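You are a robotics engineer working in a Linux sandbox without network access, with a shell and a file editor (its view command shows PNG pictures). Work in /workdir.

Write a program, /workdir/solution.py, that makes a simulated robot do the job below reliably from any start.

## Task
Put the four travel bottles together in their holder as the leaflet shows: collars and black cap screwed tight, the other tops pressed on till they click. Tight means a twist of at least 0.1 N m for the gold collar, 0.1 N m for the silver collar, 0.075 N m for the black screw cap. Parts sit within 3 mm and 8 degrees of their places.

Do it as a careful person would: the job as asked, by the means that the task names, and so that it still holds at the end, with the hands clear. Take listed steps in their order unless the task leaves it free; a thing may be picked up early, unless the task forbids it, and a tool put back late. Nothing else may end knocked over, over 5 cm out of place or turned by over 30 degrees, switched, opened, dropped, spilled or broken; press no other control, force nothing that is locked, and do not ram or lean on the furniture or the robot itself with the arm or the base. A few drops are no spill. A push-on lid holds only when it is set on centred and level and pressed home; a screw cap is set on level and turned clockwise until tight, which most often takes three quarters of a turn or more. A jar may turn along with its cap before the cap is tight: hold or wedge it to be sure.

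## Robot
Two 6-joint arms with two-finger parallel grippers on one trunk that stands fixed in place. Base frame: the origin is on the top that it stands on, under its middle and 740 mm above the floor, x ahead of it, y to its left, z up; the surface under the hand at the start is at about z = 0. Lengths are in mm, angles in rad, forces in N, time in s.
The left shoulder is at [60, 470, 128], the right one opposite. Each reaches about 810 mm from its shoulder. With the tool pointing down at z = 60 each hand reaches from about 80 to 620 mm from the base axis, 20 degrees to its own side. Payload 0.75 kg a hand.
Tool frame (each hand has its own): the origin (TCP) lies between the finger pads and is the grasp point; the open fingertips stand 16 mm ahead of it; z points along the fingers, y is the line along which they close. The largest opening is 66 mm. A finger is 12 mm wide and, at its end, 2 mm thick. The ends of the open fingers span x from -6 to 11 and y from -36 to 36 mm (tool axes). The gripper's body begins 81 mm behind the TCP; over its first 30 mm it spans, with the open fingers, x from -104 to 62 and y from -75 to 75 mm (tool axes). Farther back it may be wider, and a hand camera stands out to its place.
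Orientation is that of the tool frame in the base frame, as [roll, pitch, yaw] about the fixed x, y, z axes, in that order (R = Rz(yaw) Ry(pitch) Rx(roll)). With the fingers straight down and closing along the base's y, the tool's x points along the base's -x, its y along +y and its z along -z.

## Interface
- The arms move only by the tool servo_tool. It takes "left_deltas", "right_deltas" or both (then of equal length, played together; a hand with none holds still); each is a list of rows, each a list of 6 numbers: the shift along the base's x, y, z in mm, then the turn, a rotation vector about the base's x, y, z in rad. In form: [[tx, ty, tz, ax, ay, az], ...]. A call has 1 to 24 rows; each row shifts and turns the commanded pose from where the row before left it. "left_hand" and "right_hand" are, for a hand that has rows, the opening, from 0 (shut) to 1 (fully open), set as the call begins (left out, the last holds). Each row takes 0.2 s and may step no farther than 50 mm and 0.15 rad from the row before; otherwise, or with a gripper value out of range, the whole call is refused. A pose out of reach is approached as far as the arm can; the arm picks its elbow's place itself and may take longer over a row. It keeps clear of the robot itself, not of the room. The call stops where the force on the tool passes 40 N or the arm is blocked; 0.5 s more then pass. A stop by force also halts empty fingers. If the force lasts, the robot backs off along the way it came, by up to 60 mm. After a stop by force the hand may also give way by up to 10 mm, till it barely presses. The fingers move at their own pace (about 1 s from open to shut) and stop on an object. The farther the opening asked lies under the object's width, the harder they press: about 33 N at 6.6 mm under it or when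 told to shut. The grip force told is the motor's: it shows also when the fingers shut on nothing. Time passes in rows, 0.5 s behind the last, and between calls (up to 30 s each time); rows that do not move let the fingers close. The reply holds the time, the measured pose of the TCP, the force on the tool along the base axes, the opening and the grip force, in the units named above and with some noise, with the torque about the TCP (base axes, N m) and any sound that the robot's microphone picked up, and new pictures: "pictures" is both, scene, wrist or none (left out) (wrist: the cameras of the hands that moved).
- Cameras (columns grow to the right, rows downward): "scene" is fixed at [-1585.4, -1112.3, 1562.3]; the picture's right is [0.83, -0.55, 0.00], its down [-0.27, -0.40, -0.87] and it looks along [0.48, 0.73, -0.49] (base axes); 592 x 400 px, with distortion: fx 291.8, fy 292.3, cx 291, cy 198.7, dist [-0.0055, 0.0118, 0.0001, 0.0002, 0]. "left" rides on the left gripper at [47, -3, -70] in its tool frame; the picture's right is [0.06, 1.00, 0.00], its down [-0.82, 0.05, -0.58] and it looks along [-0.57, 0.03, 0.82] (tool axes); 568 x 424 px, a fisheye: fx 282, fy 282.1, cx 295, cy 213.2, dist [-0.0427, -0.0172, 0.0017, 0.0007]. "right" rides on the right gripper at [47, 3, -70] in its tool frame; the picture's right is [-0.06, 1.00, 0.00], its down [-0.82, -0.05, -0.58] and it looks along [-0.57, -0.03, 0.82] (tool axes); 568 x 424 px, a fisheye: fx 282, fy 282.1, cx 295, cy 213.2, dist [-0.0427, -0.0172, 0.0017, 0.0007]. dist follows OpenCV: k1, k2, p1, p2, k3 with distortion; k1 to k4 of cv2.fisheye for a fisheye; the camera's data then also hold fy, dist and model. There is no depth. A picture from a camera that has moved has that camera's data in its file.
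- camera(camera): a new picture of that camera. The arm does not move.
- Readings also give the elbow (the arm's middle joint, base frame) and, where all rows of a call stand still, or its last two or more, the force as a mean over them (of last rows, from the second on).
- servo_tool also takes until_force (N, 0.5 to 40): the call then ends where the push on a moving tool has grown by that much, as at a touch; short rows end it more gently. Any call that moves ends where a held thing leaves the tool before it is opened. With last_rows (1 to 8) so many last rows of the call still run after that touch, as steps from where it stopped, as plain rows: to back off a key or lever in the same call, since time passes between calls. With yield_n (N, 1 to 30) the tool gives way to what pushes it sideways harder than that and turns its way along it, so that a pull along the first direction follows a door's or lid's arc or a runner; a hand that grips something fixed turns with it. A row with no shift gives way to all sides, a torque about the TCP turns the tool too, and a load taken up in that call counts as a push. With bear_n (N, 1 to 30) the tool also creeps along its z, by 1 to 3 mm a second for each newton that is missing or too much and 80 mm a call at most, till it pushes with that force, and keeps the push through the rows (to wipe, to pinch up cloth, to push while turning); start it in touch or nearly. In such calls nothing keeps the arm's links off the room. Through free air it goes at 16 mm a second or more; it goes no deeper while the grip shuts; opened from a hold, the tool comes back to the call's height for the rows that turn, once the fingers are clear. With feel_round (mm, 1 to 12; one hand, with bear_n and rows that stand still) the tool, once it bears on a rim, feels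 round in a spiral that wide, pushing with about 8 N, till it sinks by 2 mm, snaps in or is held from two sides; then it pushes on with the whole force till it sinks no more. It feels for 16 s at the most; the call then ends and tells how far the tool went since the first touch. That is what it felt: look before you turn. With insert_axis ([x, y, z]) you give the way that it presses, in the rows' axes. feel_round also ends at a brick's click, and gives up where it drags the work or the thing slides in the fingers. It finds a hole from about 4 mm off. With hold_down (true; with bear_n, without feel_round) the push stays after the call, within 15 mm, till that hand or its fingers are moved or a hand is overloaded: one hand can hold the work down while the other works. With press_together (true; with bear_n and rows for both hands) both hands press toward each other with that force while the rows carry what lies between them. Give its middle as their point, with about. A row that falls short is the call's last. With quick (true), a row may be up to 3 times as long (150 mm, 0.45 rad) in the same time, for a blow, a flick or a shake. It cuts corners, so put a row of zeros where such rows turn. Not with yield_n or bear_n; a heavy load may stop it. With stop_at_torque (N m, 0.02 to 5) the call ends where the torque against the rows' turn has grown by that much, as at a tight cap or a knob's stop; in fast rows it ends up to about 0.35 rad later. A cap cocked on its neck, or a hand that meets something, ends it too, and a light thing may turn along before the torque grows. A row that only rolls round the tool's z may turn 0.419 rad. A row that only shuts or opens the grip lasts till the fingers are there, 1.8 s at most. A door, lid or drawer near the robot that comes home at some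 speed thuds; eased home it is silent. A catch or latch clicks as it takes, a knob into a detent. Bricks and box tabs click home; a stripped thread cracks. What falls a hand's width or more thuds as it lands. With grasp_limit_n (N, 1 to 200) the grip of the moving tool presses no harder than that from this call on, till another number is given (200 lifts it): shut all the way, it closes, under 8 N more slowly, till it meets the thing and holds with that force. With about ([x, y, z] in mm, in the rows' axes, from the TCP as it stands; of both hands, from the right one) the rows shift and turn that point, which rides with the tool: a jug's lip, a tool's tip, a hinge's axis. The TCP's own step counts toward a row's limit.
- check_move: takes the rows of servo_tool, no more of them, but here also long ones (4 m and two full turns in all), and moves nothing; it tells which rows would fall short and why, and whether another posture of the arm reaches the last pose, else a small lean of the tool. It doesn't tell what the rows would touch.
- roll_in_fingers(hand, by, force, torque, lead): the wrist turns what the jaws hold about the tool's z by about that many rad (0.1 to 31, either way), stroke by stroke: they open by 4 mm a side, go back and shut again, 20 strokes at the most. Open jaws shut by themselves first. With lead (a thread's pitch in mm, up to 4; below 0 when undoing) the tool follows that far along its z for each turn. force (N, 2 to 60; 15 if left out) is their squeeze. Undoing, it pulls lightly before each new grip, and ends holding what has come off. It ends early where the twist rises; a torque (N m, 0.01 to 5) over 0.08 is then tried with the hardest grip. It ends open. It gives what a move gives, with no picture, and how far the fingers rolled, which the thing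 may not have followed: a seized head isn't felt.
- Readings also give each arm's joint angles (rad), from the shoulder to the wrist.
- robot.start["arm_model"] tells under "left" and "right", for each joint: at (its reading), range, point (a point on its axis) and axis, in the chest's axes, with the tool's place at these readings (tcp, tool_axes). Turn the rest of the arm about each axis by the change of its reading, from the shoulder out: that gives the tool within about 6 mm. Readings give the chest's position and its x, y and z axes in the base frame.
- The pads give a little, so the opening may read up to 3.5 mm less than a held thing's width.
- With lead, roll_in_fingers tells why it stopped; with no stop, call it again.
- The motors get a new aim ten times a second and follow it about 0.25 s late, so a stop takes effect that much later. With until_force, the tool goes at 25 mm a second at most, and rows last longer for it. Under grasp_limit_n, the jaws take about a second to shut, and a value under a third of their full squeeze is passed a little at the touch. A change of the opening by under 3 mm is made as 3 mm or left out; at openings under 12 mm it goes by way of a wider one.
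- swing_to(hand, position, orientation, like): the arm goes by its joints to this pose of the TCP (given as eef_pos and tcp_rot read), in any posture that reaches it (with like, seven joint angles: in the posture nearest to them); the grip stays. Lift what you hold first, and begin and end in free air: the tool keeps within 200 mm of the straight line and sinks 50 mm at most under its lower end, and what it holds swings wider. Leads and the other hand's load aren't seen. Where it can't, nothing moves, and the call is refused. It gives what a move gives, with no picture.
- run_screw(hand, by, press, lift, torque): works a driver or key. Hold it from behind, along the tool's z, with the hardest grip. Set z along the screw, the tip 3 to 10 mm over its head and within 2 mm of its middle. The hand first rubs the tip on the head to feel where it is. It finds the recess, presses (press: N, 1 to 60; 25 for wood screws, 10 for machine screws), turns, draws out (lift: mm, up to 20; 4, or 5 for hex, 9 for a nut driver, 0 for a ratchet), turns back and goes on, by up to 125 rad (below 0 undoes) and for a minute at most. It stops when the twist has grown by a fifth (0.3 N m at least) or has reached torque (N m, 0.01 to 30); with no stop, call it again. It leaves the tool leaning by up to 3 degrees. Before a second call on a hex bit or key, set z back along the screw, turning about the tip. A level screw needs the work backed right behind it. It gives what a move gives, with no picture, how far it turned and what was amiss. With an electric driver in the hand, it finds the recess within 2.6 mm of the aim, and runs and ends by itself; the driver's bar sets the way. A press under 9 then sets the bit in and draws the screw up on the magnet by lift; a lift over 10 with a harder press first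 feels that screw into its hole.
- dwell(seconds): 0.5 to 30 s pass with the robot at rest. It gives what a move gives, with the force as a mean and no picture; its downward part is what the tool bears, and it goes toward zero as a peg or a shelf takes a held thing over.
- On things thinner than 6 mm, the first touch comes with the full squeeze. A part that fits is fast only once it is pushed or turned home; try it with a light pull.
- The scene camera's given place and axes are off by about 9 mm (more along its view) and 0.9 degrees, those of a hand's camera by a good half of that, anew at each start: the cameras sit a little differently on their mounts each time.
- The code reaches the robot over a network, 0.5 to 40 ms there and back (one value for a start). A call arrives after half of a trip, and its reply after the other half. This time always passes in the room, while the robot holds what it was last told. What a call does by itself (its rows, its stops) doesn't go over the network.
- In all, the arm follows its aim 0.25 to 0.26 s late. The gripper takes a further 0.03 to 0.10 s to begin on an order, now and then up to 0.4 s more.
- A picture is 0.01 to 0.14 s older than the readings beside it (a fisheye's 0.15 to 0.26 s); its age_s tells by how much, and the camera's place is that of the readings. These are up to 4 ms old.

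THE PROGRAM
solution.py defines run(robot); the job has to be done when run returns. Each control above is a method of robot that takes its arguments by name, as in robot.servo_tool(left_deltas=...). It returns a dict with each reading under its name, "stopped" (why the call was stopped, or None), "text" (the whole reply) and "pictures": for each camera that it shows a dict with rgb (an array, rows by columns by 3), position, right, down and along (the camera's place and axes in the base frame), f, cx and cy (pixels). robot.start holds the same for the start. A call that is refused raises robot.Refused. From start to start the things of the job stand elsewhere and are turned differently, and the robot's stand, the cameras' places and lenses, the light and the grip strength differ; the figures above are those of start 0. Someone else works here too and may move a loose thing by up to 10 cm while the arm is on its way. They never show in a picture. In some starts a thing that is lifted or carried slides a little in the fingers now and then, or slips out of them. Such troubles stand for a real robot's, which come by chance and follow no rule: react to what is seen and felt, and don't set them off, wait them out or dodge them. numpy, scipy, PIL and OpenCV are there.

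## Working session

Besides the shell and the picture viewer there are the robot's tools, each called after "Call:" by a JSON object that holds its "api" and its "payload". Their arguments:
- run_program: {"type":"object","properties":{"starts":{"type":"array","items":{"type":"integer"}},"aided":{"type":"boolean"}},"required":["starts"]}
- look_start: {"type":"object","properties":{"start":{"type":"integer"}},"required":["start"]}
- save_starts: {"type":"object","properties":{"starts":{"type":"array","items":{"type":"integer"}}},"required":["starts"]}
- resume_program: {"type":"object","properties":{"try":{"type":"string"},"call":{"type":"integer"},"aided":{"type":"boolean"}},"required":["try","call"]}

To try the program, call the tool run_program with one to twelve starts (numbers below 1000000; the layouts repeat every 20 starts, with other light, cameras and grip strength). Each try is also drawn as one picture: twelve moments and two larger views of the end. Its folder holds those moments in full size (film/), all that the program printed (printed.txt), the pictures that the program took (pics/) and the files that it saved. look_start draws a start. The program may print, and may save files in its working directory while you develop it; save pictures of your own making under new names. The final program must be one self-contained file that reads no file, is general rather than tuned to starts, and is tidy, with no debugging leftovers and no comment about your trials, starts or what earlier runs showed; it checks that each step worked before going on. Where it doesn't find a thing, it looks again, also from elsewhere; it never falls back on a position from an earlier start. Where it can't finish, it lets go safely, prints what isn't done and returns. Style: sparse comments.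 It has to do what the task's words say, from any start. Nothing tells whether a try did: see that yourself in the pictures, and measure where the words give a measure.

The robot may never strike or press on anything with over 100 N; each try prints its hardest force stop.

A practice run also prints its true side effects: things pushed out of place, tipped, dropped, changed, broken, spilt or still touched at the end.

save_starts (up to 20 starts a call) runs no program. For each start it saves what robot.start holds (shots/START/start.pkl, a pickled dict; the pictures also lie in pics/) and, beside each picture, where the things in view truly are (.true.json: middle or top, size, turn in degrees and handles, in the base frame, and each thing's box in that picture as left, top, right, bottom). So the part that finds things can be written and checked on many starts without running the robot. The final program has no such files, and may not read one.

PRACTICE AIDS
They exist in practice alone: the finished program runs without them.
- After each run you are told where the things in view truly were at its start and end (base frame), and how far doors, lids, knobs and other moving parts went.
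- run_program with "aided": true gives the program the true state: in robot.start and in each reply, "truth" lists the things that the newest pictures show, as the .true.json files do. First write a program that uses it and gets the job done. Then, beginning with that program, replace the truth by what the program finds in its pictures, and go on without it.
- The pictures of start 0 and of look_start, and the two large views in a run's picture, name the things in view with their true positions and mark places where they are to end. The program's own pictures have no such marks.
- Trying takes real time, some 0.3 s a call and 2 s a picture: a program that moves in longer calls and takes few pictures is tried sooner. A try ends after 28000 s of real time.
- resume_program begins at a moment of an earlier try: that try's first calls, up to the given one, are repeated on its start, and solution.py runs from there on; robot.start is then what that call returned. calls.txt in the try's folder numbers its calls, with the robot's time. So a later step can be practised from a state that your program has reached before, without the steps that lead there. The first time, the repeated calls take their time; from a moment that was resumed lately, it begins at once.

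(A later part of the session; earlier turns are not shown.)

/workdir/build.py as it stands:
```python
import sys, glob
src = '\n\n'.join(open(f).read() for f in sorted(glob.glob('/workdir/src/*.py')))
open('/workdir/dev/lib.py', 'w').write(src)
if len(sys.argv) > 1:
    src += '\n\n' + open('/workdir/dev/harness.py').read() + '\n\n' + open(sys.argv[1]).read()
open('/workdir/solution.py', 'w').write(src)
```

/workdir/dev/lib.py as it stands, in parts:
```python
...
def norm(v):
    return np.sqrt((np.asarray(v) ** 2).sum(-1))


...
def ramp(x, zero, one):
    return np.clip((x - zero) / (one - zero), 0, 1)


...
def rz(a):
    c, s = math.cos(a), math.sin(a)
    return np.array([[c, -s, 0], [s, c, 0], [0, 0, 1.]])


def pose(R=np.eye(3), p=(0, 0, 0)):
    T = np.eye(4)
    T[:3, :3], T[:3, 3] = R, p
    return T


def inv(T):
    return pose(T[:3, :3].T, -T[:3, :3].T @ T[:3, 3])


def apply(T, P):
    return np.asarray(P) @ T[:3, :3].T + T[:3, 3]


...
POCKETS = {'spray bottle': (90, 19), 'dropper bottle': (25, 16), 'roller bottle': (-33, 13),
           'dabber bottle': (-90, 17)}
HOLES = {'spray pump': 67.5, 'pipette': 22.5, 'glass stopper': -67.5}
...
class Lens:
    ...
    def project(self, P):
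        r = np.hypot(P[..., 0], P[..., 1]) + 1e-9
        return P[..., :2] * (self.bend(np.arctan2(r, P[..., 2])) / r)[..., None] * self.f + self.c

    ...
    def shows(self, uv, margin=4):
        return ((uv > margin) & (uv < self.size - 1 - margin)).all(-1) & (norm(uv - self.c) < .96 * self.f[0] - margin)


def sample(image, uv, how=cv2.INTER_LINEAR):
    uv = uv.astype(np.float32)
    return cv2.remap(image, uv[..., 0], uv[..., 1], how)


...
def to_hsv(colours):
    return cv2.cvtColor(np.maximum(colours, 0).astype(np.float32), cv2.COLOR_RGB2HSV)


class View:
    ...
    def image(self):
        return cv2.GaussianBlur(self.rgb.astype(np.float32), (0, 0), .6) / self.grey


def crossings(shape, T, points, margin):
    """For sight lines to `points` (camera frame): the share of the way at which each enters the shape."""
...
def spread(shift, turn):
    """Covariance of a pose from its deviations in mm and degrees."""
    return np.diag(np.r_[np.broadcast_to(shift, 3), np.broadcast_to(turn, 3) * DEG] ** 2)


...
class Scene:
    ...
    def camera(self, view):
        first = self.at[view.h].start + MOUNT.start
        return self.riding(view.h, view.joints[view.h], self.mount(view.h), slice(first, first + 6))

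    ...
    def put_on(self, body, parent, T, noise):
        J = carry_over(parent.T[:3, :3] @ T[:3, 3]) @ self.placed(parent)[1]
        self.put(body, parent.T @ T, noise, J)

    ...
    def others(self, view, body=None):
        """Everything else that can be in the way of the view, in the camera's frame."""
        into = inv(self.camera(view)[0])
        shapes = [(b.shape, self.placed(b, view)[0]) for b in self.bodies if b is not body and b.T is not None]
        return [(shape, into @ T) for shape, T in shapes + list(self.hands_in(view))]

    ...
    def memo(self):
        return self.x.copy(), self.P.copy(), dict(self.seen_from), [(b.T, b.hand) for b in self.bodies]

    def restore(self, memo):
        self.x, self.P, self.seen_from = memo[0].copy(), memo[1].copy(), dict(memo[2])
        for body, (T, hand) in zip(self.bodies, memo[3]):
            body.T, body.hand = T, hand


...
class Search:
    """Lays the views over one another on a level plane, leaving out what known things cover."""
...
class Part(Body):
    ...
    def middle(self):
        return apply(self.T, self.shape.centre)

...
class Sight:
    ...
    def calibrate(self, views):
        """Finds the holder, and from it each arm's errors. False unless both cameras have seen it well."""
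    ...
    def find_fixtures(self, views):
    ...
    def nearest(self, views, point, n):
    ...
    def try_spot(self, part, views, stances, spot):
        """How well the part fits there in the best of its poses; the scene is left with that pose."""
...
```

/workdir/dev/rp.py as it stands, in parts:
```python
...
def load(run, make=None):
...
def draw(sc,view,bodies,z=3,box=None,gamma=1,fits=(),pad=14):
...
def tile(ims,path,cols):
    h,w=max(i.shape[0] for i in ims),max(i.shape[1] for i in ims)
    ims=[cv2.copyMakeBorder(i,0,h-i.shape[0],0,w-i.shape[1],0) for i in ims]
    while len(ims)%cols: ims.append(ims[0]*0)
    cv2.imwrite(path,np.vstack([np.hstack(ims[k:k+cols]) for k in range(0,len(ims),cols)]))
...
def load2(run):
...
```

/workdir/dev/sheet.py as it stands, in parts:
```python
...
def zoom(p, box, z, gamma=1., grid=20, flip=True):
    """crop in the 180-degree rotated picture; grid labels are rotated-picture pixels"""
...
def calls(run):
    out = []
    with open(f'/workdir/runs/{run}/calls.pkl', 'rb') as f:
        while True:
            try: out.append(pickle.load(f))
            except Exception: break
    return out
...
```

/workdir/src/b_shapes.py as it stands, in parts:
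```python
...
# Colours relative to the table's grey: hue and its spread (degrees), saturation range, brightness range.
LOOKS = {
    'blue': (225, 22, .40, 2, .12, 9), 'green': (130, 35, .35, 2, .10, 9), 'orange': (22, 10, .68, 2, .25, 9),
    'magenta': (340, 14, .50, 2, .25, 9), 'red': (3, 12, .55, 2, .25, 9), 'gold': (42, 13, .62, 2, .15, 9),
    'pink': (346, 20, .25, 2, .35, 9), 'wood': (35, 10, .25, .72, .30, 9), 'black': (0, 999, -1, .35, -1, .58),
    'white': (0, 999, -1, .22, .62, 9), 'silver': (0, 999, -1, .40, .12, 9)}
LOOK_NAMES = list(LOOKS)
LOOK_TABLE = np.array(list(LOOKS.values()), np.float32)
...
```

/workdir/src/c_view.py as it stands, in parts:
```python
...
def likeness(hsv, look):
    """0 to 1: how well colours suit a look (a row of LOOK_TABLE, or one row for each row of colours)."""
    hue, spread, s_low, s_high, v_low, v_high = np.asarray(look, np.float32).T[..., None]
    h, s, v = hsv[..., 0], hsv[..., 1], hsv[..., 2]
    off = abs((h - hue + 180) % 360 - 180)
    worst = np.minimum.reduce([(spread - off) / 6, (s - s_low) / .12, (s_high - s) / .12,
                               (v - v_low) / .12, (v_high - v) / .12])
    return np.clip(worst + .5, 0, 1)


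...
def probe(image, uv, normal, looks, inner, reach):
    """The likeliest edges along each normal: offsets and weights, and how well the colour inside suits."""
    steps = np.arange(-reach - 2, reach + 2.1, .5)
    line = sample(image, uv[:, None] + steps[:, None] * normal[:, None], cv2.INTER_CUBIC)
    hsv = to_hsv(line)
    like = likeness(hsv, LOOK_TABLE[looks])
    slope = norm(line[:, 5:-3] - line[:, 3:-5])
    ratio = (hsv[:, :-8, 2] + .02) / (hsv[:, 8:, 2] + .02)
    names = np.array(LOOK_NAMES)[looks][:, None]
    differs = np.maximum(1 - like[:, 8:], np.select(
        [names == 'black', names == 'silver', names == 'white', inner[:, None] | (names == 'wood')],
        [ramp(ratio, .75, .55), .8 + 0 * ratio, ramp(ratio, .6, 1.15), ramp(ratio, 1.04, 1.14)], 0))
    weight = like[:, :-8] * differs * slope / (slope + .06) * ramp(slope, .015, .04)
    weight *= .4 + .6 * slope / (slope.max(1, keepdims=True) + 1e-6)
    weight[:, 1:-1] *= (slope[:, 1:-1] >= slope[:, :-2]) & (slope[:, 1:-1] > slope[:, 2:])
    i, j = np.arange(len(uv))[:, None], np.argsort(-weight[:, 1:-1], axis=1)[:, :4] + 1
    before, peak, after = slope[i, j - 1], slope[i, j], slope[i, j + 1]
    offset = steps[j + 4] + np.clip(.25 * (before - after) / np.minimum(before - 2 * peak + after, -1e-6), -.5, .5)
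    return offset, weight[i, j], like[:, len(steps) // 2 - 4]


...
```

```bash
cd /workdir && cat > /tmp/c.py <<'EOF'
import sys; sys.path.insert(0,'/workdir/dev')
from rp import *
from collections import defaultdict
S=defaultdict(list); ims=defaultdict(list)
for s in range(10):
    sg,V,tr=pickle.load(open(f'/tmp/cal{s}.pkl','rb')); sc=sg.scene
    for n,p in sg.parts.items():
        if n in HOLES and 0: continue
        best=None
        for v in V:
            t=v.truth.get(n)
            if not t or 'box' not in t: continue
            b=t['box']; c=np.array([(b[0]+b[2])/2,(b[1]+b[3])/2])
            if not v.lens.shows(c,40): continue
            C=sc.camera(v)[0]; P=apply(inv(C),t['centre'])
            if any(crossings(sh,T,P[None],6.)[0]<.9 for sh,T in sc.others(v)) and n not in HOLES: continue
            a=(b[2]-b[0])*(b[3]-b[1])
            if best is None or a>best[0]: best=a,v,b,c
        if not best: ims[n].append(np.zeros((90,90,3),'u1')); continue
        a,v,b,c=best; r=int(max(b[2]-b[0],b[3]-b[1])*.65)+2; x,y=c.astype(int)
        crop=cv2.getRectSubPix(v.rgb,(2*r,2*r),(float(c[0]),float(c[1])))
        ims[n].append(cv2.resize(crop[::-1,::-1,::-1],(90,90),interpolation=cv2.INTER_CUBIC))
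        w,h=max(2,int((b[2]-b[0])*.45)),max(2,int((b[3]-b[1])*.45))
        hsv=to_hsv(cv2.getRectSubPix(v.image(),(w,h),(float(c[0]),float(c[1])))).reshape(-1,3); hsv[:,0]=(hsv[:,0]+90)%360-90
        S[n].append(np.median(hsv,0))
    v=V[2]; C=sc.camera(v)[0]
    for nm,P in (('holdertop',[[x,y,26] for x in(-26,26) for y in range(-110,110,10)]),('holderside',[[-32,y,13] for y in range(-110,110,10)])):
        uv=v.lens.project(apply(inv(C)@sg.holder.T,P)); hsv=to_hsv(sample(v.image(),uv[None]))[0]; S[nm].append(np.median(hsv,0))
for n,a in S.items():
    a=np.array(a); print('%-16s'%n,'H',a[:,0].round().astype(int),'S',(a[:,1]*100).astype(int),'V',(a[:,2]*100).astype(int))
cv2.imwrite('/tmp/o.png',np.hstack([np.vstack(x) for x in ims.values()]))
EOF
python /tmp/c.py
```

```text
holdertop        H [34 33 34 33 32 33 33 34 34 33] S [38 29 37 34 37 38 38 37 39 38] V [118  88 134  48 115 122 128 117 120 122]
holderside       H [33 34 32 33 32 33 31 33 33 32] S [27 28 25 29 29 29 21 25 33 18] V [ 89  91 116  97  81  88  99  76 105  20]
```

View /tmp/o.png

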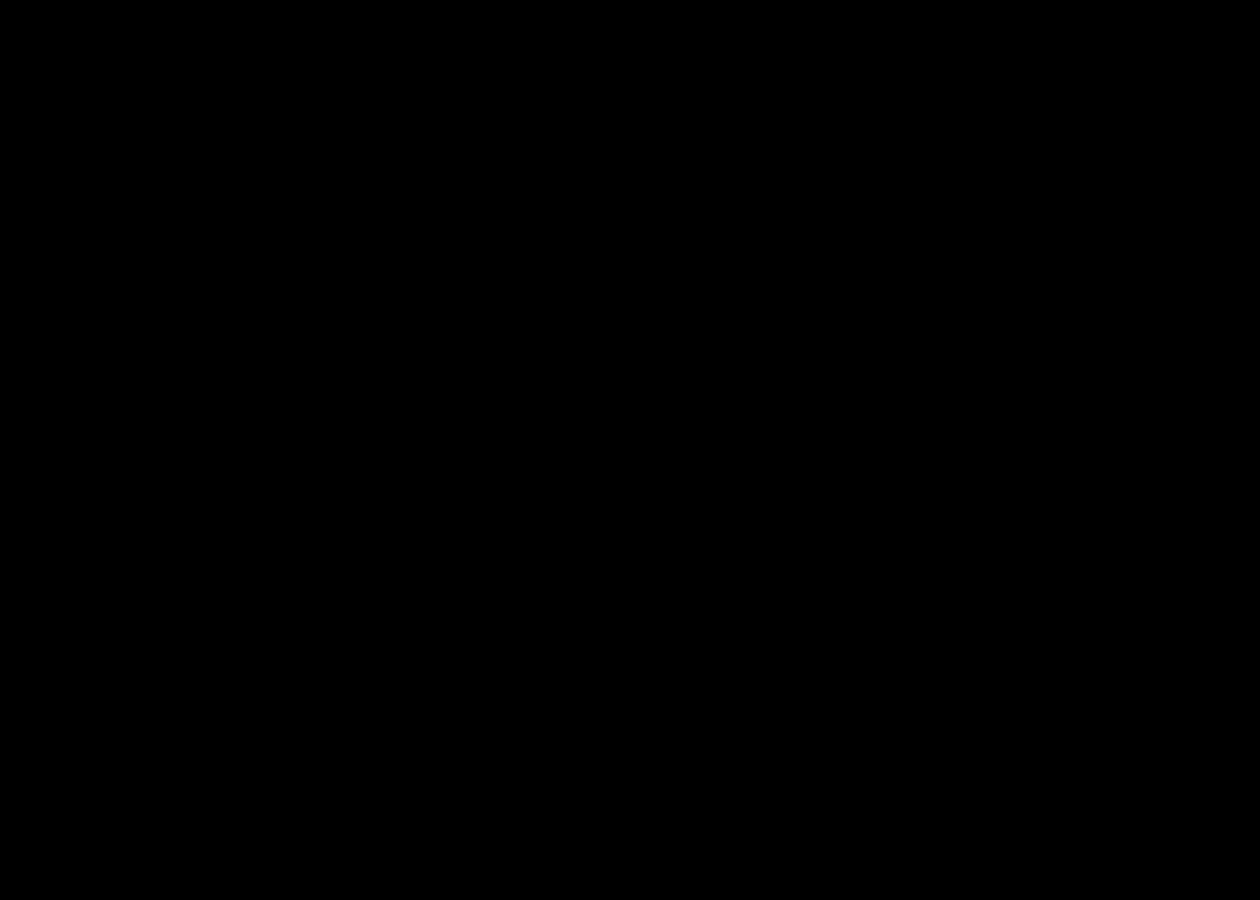

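```bash
cd /workdir && cat > /tmp/c.py <<'EOF'
import sys; sys.path.insert(0,'/workdir/dev')
from rp import *
from collections import defaultdict
S=defaultdict(list); ims=defaultdict(list)
for s in range(10):
    sg,V,tr=pickle.load(open(f'/tmp/cal{s}.pkl','rb')); sc=sg.scene
    # gauge from three easy colours
    se=Search(sc,V); A=[];Bp=[]
    for n in ('spray bottle','dropper bottle','dabber bottle','red bulb','blue cap'):
        p=sg.parts[n]; m=sc.memo()
        if sg.try_spot(p,V,[p.usual],np.array(tr[n]['centre'][:2]))>.6: A.append(tr[n]['centre'][:2]); Bp.append(p.middle[:2])
        else: sc.restore(m)
    A=np.array(A)@[1,1j]; Bp=np.array(Bp)@[1,1j]; k=((Bp-Bp.mean())*(A-A.mean()).conj()).sum(); k/=abs(k)
    G=pose(rz(np.angle(k)),[(Bp.mean()-k*A.mean()).real,(Bp.mean()-k*A.mean()).imag,0]); pickle.dump(G,open(f'/tmp/G{s}.pkl','wb'))
    print(s,len(A),abs((A-A.mean())*k+Bp.mean()-Bp))
    for n,p in sg.parts.items():
        c3=apply(G,tr[n]['centre'])
        if n in HOLES: c3[2]=tr[n]['foot_top_z'][1]-14
        v=sg.nearest(V,c3,1)
        if not v: ims[n].append(np.zeros((90,90,3),'u1')); continue
        v=v[0]; P=apply(inv(sc.camera(v)[0]),c3); c=v.lens.project(P); k=282/norm(P)
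        r=int(k*(max(tr[n]['size']) if n not in HOLES else 40)*.7)+2
        crop=cv2.getRectSubPix(v.rgb,(2*r,2*r),(float(c[0]),float(c[1])))
        ims[n].append(cv2.resize(crop[::-1,::-1,::-1],(90,90),interpolation=cv2.INTER_CUBIC))
        w=max(2,int(k*tr[n]['size'][0]*.6))
        hsv=to_hsv(cv2.getRectSubPix(v.image(),(w,w),(float(c[0]),float(c[1])))).reshape(-1,3); hsv[:,0]=(hsv[:,0]+90)%360-90
        S[n].append(np.median(hsv,0))
for n,a in S.items():
    a=np.array(a); print('%-16s'%n,'H',a[:,0].round().astype(int),'S',(a[:,1]*100).astype(int),'V',(a[:,2]*100).astype(int))
cv2.imwrite('/tmp/o.png',np.hstack([np.vstack(x) for x in ims.values()]))
EOF
python /tmp/c.py
```

```text
0 5 [0.81 0.26 0.44 1.04 0.37]
1 5 [1.47 1.03 0.63 0.84 0.85]
2 5 [0.93 1.27 1.   0.26 0.62]
3 5 [0.76 0.56 0.96 1.7  1.31]
4 4 [1.27 0.29 0.44 1.47]
5 5 [0.89 0.36 1.09 1.29 0.57]
6 4 [0.68 0.71 0.81 0.48]
7 5 [0.28 0.84 0.65 0.93 0.84]
8 4 [0.27 0.43 0.4  0.26]
9 5 [0.43 0.29 0.41 0.25 0.63]
spray bottle     H [224 224 226 225 226 225 225 225 225 225] S [69 65 57 62 64 64 60 62 65 64] V [92 80 85 76 78 85 91 84 83 86]
dropper bottle   H [132 134 134 134 135 131 133 134 132 135] S [50 49 51 53 54 45 43 51 23 54] V [54 59 57 58 57 58 65 56 63 58]
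roller bottle    H [24 23 24 24 21 24 24 23 24 24] S [80 69 79 78 66 76 73 72 81 78] V [80 82 82 81 84 80 87 85 72 81]
dabber bottle    H [-16 -17 -16 -18 -16 -16 -16 -17 -15 -16] S [64 63 63 56 66 65 65 66 63 65] V [101  92  91  96  90  91  97  87  86  88]
blue cap         H [228 228 227 227 228 227 228 227 227 229] S [65 61 67 69 66 68 66 68 69 65] V [81 84 83 84 86 93 81 85 78 87]
gold collar      H [40 40 42 40 39 41 42 45 38 46] S [65 63 54 65 63 62 61 36 68 35] V [ 85  75  95  57  55  50  57 115  60 123]
red bulb         H [5 4 5 4 4 5 4 4 5 4] S [68 64 68 66 65 65 64 64 66 65] V [102 107 101 102  99 105 103 104  94  98]
black screw cap  H [-56 255 -73 -43 260 -16 -74 -73 -22 -62] S [2 3 3 3 4 4 3 2 2 2] V [54 55 52 45 50 40 46 47 50 46]
silver collar    H [-24  15  16  22  11  -3 244  26  22 228] S [ 2  7 15  7  2  2  3  2  4  3] V [63 61 72 64 45 77 88 42 60 50]
spray head       H [-21 239 -80 -22 -42 -24 247 -45 -11 249] S [2 2 3 3 4 3 5 3 2 3] V [54 51 47 33 32 35 53 41 32 70]
roller ball      H [226 216 218 140 110 232  59 215 214 166] S [6 2 5 0 1 7 0 2 7 1] V [138 123 155 141 137 141 138 138 150 167]
spray pump       H [ 38 220 237  16  39  28  34  38  62  22] S [2 1 2 1 2 3 4 2 4 2] V [120 133 148 157 152 134 136 126 133 158]
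pipette          H [57 62 50 53 61 45 33 39 50 45] S [2 1 3 1 1 2 4 3 4 3] V [110 130 126 148 146 128 128 111 109 132]
glass stopper    H [-11 -10 -12  -9 -11  -7 -12 -14 -12  -9] S [37 41 42 43 45 36 43 42 42 45] V [107 114 107 106 103 113 117 101 100 111]
```

View /tmp/o.png

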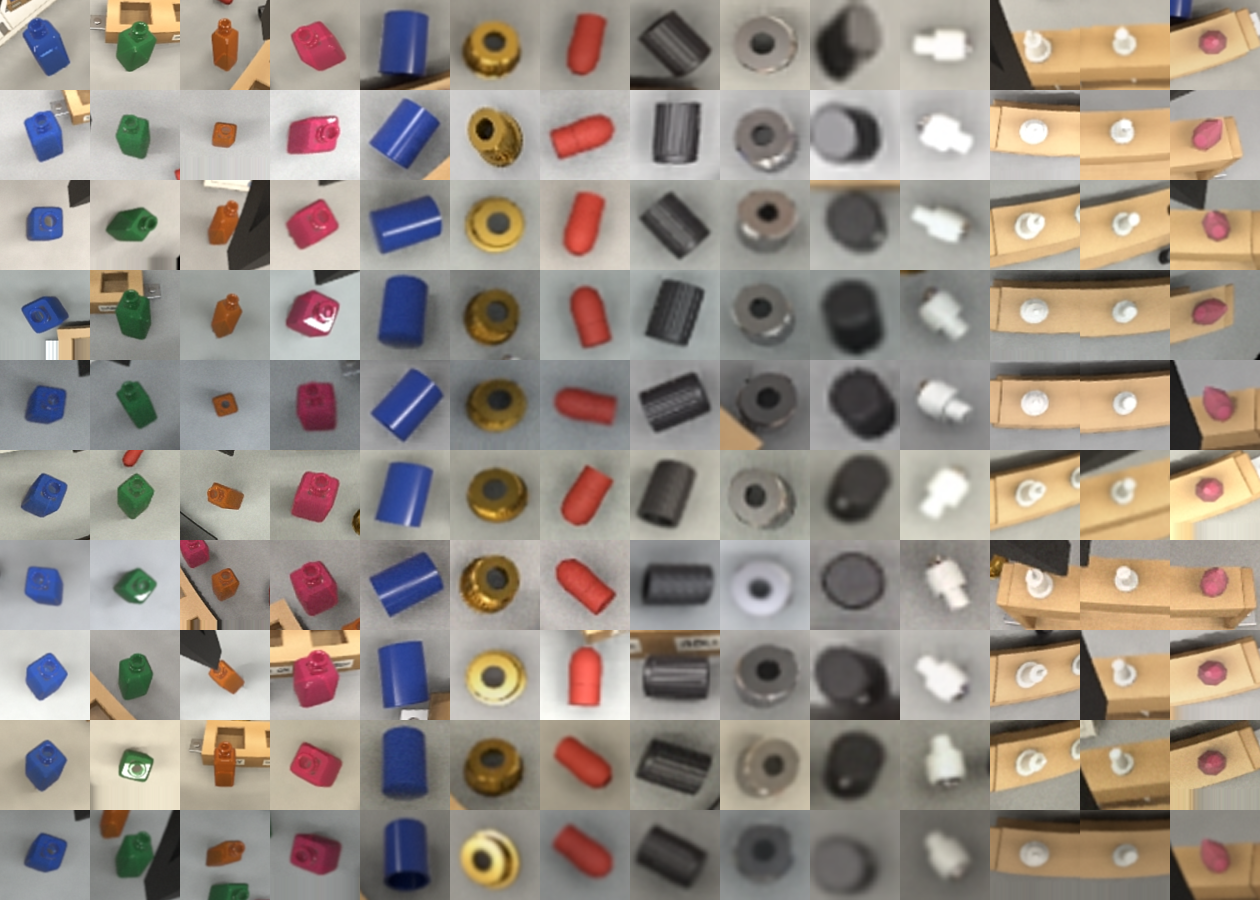

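```bash
cd /workdir && python - <<'EOF'
import re
p='src/b_shapes.py'; s=open(p).read()
a=s.index("LOOKS = {"); b=s.index("LOOK_NAMES")
s=s[:a]+'''LOOKS = {
    'blue': (225, 22, .35, 2, .12, 9), 'green': (132, 35, .25, 2, .10, 9), 'orange': (22, 7, .54, 2, .25, 9),
    'magenta': (342, 12, .45, 2, .25, 9), 'red': (4, 10, .48, 2, .25, 9), 'gold': (52, 11, .25, 2, .15, 9),
    'pink': (348, 18, .25, 2, .35, 9), 'wood': (35, 10, .25, .72, .30, 9), 'black': (0, 999, -1, .35, -1, .72),
    'white': (0, 999, -1, .22, .62, 9), 'silver': (0, 999, -1, .30, .12, 9)}
'''+s[b:]
open(p,'w').write(s)
p='src/c_view.py'; s=open(p).read()
s=s.replace('''    off = abs((h - hue + 180) % 360 - 180)
''','''    off = abs((h + 25 * (s - .3) * (hue == LOOKS['gold'][0]) - hue + 180) % 360 - 180)
''')
s=s.replace('''    differs = np.maximum(1 - like[:, 8:], np.select(
        [names == 'black', names == 'silver', names == 'white', inner[:, None] | (names == 'wood')],
        [ramp(ratio, .75, .55), .8''','''    differs = np.maximum((1 - like[:, 8:]) * (names != 'black'), np.select(
        [names == 'black', names == 'silver', names == 'white', inner[:, None] | (names == 'wood')],
        [ramp(ratio, .85, .62), .8''')
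open(p,'w').write(s)
EOF
python build.py && cat > /tmp/d.py <<'EOF'
import sys; sys.path.insert(0,'/workdir/dev')
from rp import *
sg,V,tr=load2('003_start0'); sc=sg.scene
print([ (v.idx,v.h[0]) for v in V])
ims=[]
for i in (8,11,14,17,20,23,26,29,32,35,38,41,44,47,50,53,56,59,62,65):
    v=[v for v in V if v.idx==i][0]
    im=zoom(dict(rgb=v.rgb),(134,60,434,360),1,1,grid=0); cv2.putText(im,str(i),(2,12),0,.45,(0,255,255),1); ims.append(im)
tile(ims,'/tmp/o.png',5)
EOF
python /tmp/d.py
```

```text
[(-1, 'r'), (-1, 'l'), (1, 'r'), (2, 'r'), (3, 'r'), (4, 'r'), (5, 'r'), (8, 'r'), (11, 'r'), (14, 'r'), (17, 'r'), (20, 'r'), (23, 'r'), (26, 'r'), (29, 'r'), (32, 'r'), (35, 'r'), (38, 'r'), (41, 'r'), (42, 'r'), (45, 'r'), (46, 'r'), (49, 'r'), (52, 'r'), (53, 'r'), (54, 'r'), (55, 'r'), (56, 'r'), (57, 'r'), (58, 'r'), (59, 'r'), (60, 'r'), (61, 'r'), (62, 'r'), (65, 'l'), (69, 'l'), (71, 'l'), (74, 'l'), (76, 'l'), (79, 'l')]Traceback (most recent call last):
  File "/tmp/d.py", line 7, in <module>
    v=[v for v in V if v.idx==i][0]
      ~~~~~~~~~~~~~~~~~~~~~~~~~~^^^
IndexError: list index out of range
```

View /tmp/o.png

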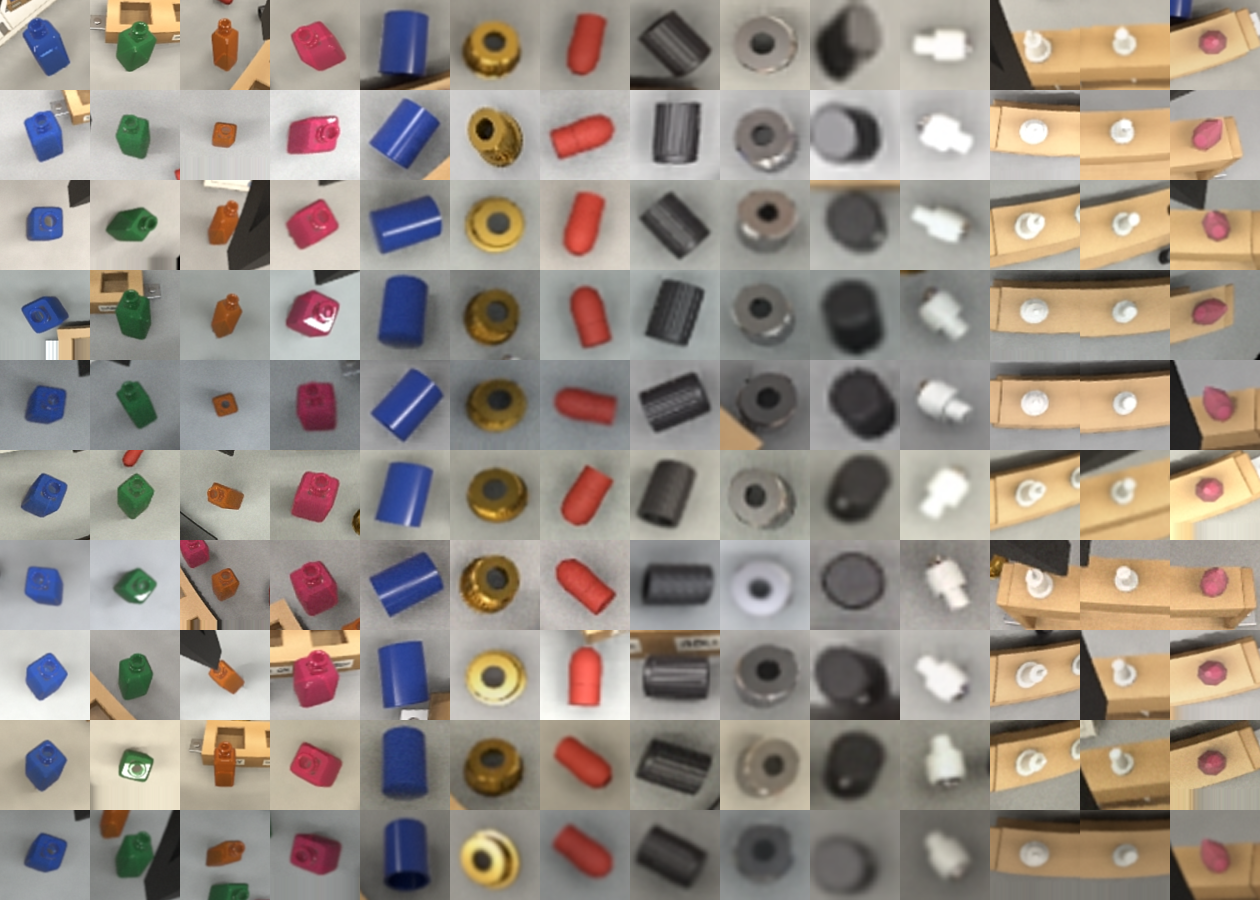

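```bash
cd /workdir && cat > /tmp/d.py <<'EOF'
import sys; sys.path.insert(0,'/workdir/dev')
from rp import *
sg,V,tr=load2('003_start0'); sc=sg.scene
tr={t['name']:t for t in json.load(open('/workdir/shots/0/pics/000_right.true.json'))['things']}
print(sg.calibrate(V),sg.find_fixtures(V), sg.holder.T[:3,3])
for n,y in HOLES.items():
    p=sg.parts[n]; sg.scene.put_on(p,sg.rack,pose(p=[0,y,tr[n]['foot_top_z'][0]]),spread(.5,1))
for n,p in sg.parts.items():
    if n in HOLES: continue
    s=sg.try_spot(p,V,[p.usual],np.array(tr[n]['centre'][:2])+[0,3]); print(n,'%.2f'%s,p.middle-tr[n]['centre'] if p.T is not None else None)
pickle.dump((sg,V,tr),open('/tmp/c003.pkl','wb'))
ims=[]
for n,p in sg.parts.items():
    if p.T is None: continue
    for v in sg.nearest(V,p.middle+[0,0,20*(n in HOLES)],2 if n not in POCKETS else 1):
        ims.append(draw(sc,v,[p],box=250,pad=8))
tile(ims,'/tmp/o.png',6)
EOF
rm /tmp/o.png; python /tmp/d.py
```

```text
Traceback (most recent call last):
  File "/tmp/d.py", line 5, in <module>
    print(sg.calibrate(V),sg.find_fixtures(V), sg.holder.T[:3,3])
                                               ~~~~~~~~~~~^^^^^^
TypeError: 'NoneType' object is not subscriptable
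```

View /tmp/o.png

```text
The path /tmp/o.png does not exist. Please provide a valid path.
```

```bash
cd /workdir && cat runs/007_start0/out.txt | head -20; python - <<'EOF'
import sys; sys.path.insert(0,'/workdir/dev')
from sheet import *
C=calls('007_start0'); r=C[2][2]; print(r['text']); print([k for k in r])
import pickle
d=pickle.load(open('/workdir/shots/0/start.pkl','rb')); print([k for k in d]); print(d['text'][:1500] if 'text' in d else '')
EOF
```

```text
right (250, -110, 230, 25, 0) [0.83 2.53 9.52 0.   1.35 0.16] sag [-0.83 -2.53 -9.52 -0.   -1.35 -0.16]
right (300, -20, 210, 55, 15) [ -5.43   3.74   3.62  12.53  -2.54 -10.52] sag [  4.6   -6.27 -13.14 -12.53   1.18  10.37]
right (170, -60, 200, 0, 20) [ 15.56 -15.36   6.46 -24.53   6.99  13.39] sag [-10.96   9.09 -19.61  12.    -5.8   -3.02]
right (400, -130, 220, 10, 0) [-19.4   10.41  -4.28  24.    -7.72  -6.87] sag [  8.44  -1.32 -15.32 -12.     1.92   3.85]
right (470, -300, 220, 0, 10) [ 0.7  -1.59 -5.92 -6.52  0.8  -6.11] sag [ 7.74  0.27 -9.4  -5.47  1.12  9.95]
right (400, -430, 220, -15, 0) [-4.11 -7.16 -8.2   7.   11.77 -3.91] sag [ 11.85   7.43  -1.2  -12.47 -10.65  13.86]
right (260, -380, 220, 0, -5) [-6.49 -8.87 -3.94 -0.39  2.59  1.06] sag [ 18.35  16.31   2.74 -12.08 -13.25  12.8 ]
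right (140, -240, 220, 20, -12) [15.7  19.52 -6.13 -7.61  1.33 16.2 ] sag [  2.65  -3.21   8.88  -4.47 -14.57  -3.4 ]
left (250, -110, 230, 25, 0) [ 31.83  11.53  18.52 -16.   -21.65  28.16] sag [ 1.12 -5.2   2.49 -3.    4.89  3.32]
left (300, -20, 210, 55, 15) [-5.43  1.74  5.62 12.53  4.46 -8.52] sag [  6.55  -6.94  -3.12 -15.53   0.43  11.85]
left (170, -60, 200, 0, 20) [ 14.56 -12.36  12.46 -30.53   1.99  14.39] sag [ -8.01   5.42 -15.59  15.    -1.56  -2.54]
left (400, -130, 220, 10, 0) [-12.4    6.41  -5.28  21.    -6.72  -8.87] sag [  4.39  -0.99 -10.31  -6.     5.16   6.33]
left (470, -300, 220, 0, 10) [-3.3  -4.59 -4.92  6.48  5.8  -8.11] sag [  7.69   3.6   -5.38 -12.47  -0.64  14.44]
left (400, -430, 220, -15, 0) [  2.89  -0.16 -11.2    0.     9.77   3.09] sag [  4.8    3.76   5.82 -12.47 -10.41  11.34]
left (260, -380, 220, 0, -5) [-10.49 -15.87  -2.94   1.61   5.59   3.06] sag [ 15.29  19.63   8.76 -14.08 -16.     8.28]
left (140, -240, 220, 20, -12) [ 9.7  14.52  4.87 -7.61 -5.67  9.2 ] sag [  5.6    5.12   3.89  -6.47 -10.33  -0.92]
cpu 0.21715206499999995
time_s: 6.5
left_eef_pos: [228.0, 521.8, 267.1]
left_tcp_rot: [-3.124, 0.014, -2.969]
left_ft_force: [5.4, -0.7, 5.0]
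left_mean force: [5.2, -0.63, 4.48]
left_moment: [0.08, 0.01, 0.1]
left_opening: 65.9
left_finger_force: 0.1
left_joint angles: [-0.319, -0.602, 0.0, 1.979, 0.019, 1.754, -0.143]
left_elbow: [-55.0, 432.0, 409.1]
right_eef_pos: [249.2, -112.1, 226.2]
right_tcp_rot: [-3.132, -0.009, -2.705]
right_ft_force: [0.9, 0.6, 3.8]
right_mean force: [0.28, 0.71, 3.5]
right_moment: [-0.05, 0.05, -0.12]
right_opening: 65.9
right_finger_force: 0.1
right_joint angles: [1.086, 0.164, 0.0, 1.368, 0.0, 1.623, 0.649]
right_elbow: [109.9, -375.0, 414.2]
right joints allow a turn about the tool's z of: [2.269, -3.665]
chest position: [-0.0, -0.0, 127.9]
chest axes: [[1.0, 0.0, 0.0], [0.0, 1.0, 0.0], [0.0, 0.0, 1.0]]
['stopped', 'text', 'time_s', 'left_eef_pos', 'left_tcp_rot', 'left_ft_force', 'left_mean force', 'left_moment', 'left_opening', 'left_finger_force', 'left_joint angles', 'left_elbow', 'right_eef_pos', 'right_tcp_rot', 'right_ft_force', 'right_mean force', 'right_moment', 'right_opening', 'right_finger_force', 'right_joint angles', 'right_elbow', "right joints allow a turn about the tool's z of", 'chest position', 'chest axes', 'truth', 'pictures']
['stopped', 'text', 'time_s', 'left_eef_pos', 'left_tcp_rot', 'left_ft_force', 'left_moment', 'left_opening', 'left_finger_force', 'left_joint angles', 'left_elbow', 'right_eef_pos', 'right_tcp_rot', 'right_ft_force', 'right_moment', 'right_opening', 'right_finger_force', 'right_joint angles', 'right_elbow', 'chest position', 'chest axes', 'pictures', 'arm_model']
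time_s: 0.0
left_eef_pos: [337.2, 103.1, 244.1]
left_tcp_rot: [3.125, -0.016, 3.133]
left_ft_force: [0.4, -0.3, 0.2]
left_moment: [0.04, 0.03, 0.02]
left_opening: 65.9
left_finger_force: 0.0
left_joint angles: [0.923, 0.396, 0.0, 0.967, 0.002, 1.803, 0.915]
left_elbow: [163.1, 334.0, 381.9]
right_eef_pos: [309.8, -169.3, 284.3]
right_tcp_rot: [-3.126, -0.014, -3.136]
right_ft_force: [0.1, -0.1, -0.7]
right_moment: [0.05, -0.02, 0.04]
right_opening: 65.9
right_finger_force: 0.0
right_joint angles: [0.878, 0.148, 0.0, 1.194, 0.0, 1.82, 0.869]
right_elbow: [126.0, -390.9, 416.0]
chest position: [-0.0, -0.0, 127.9]
chest axes: [[1.0, -0.0004, 0.0], [0.0004, 1.0, 0.0], [0.0, 0.0, 1.0]]
```

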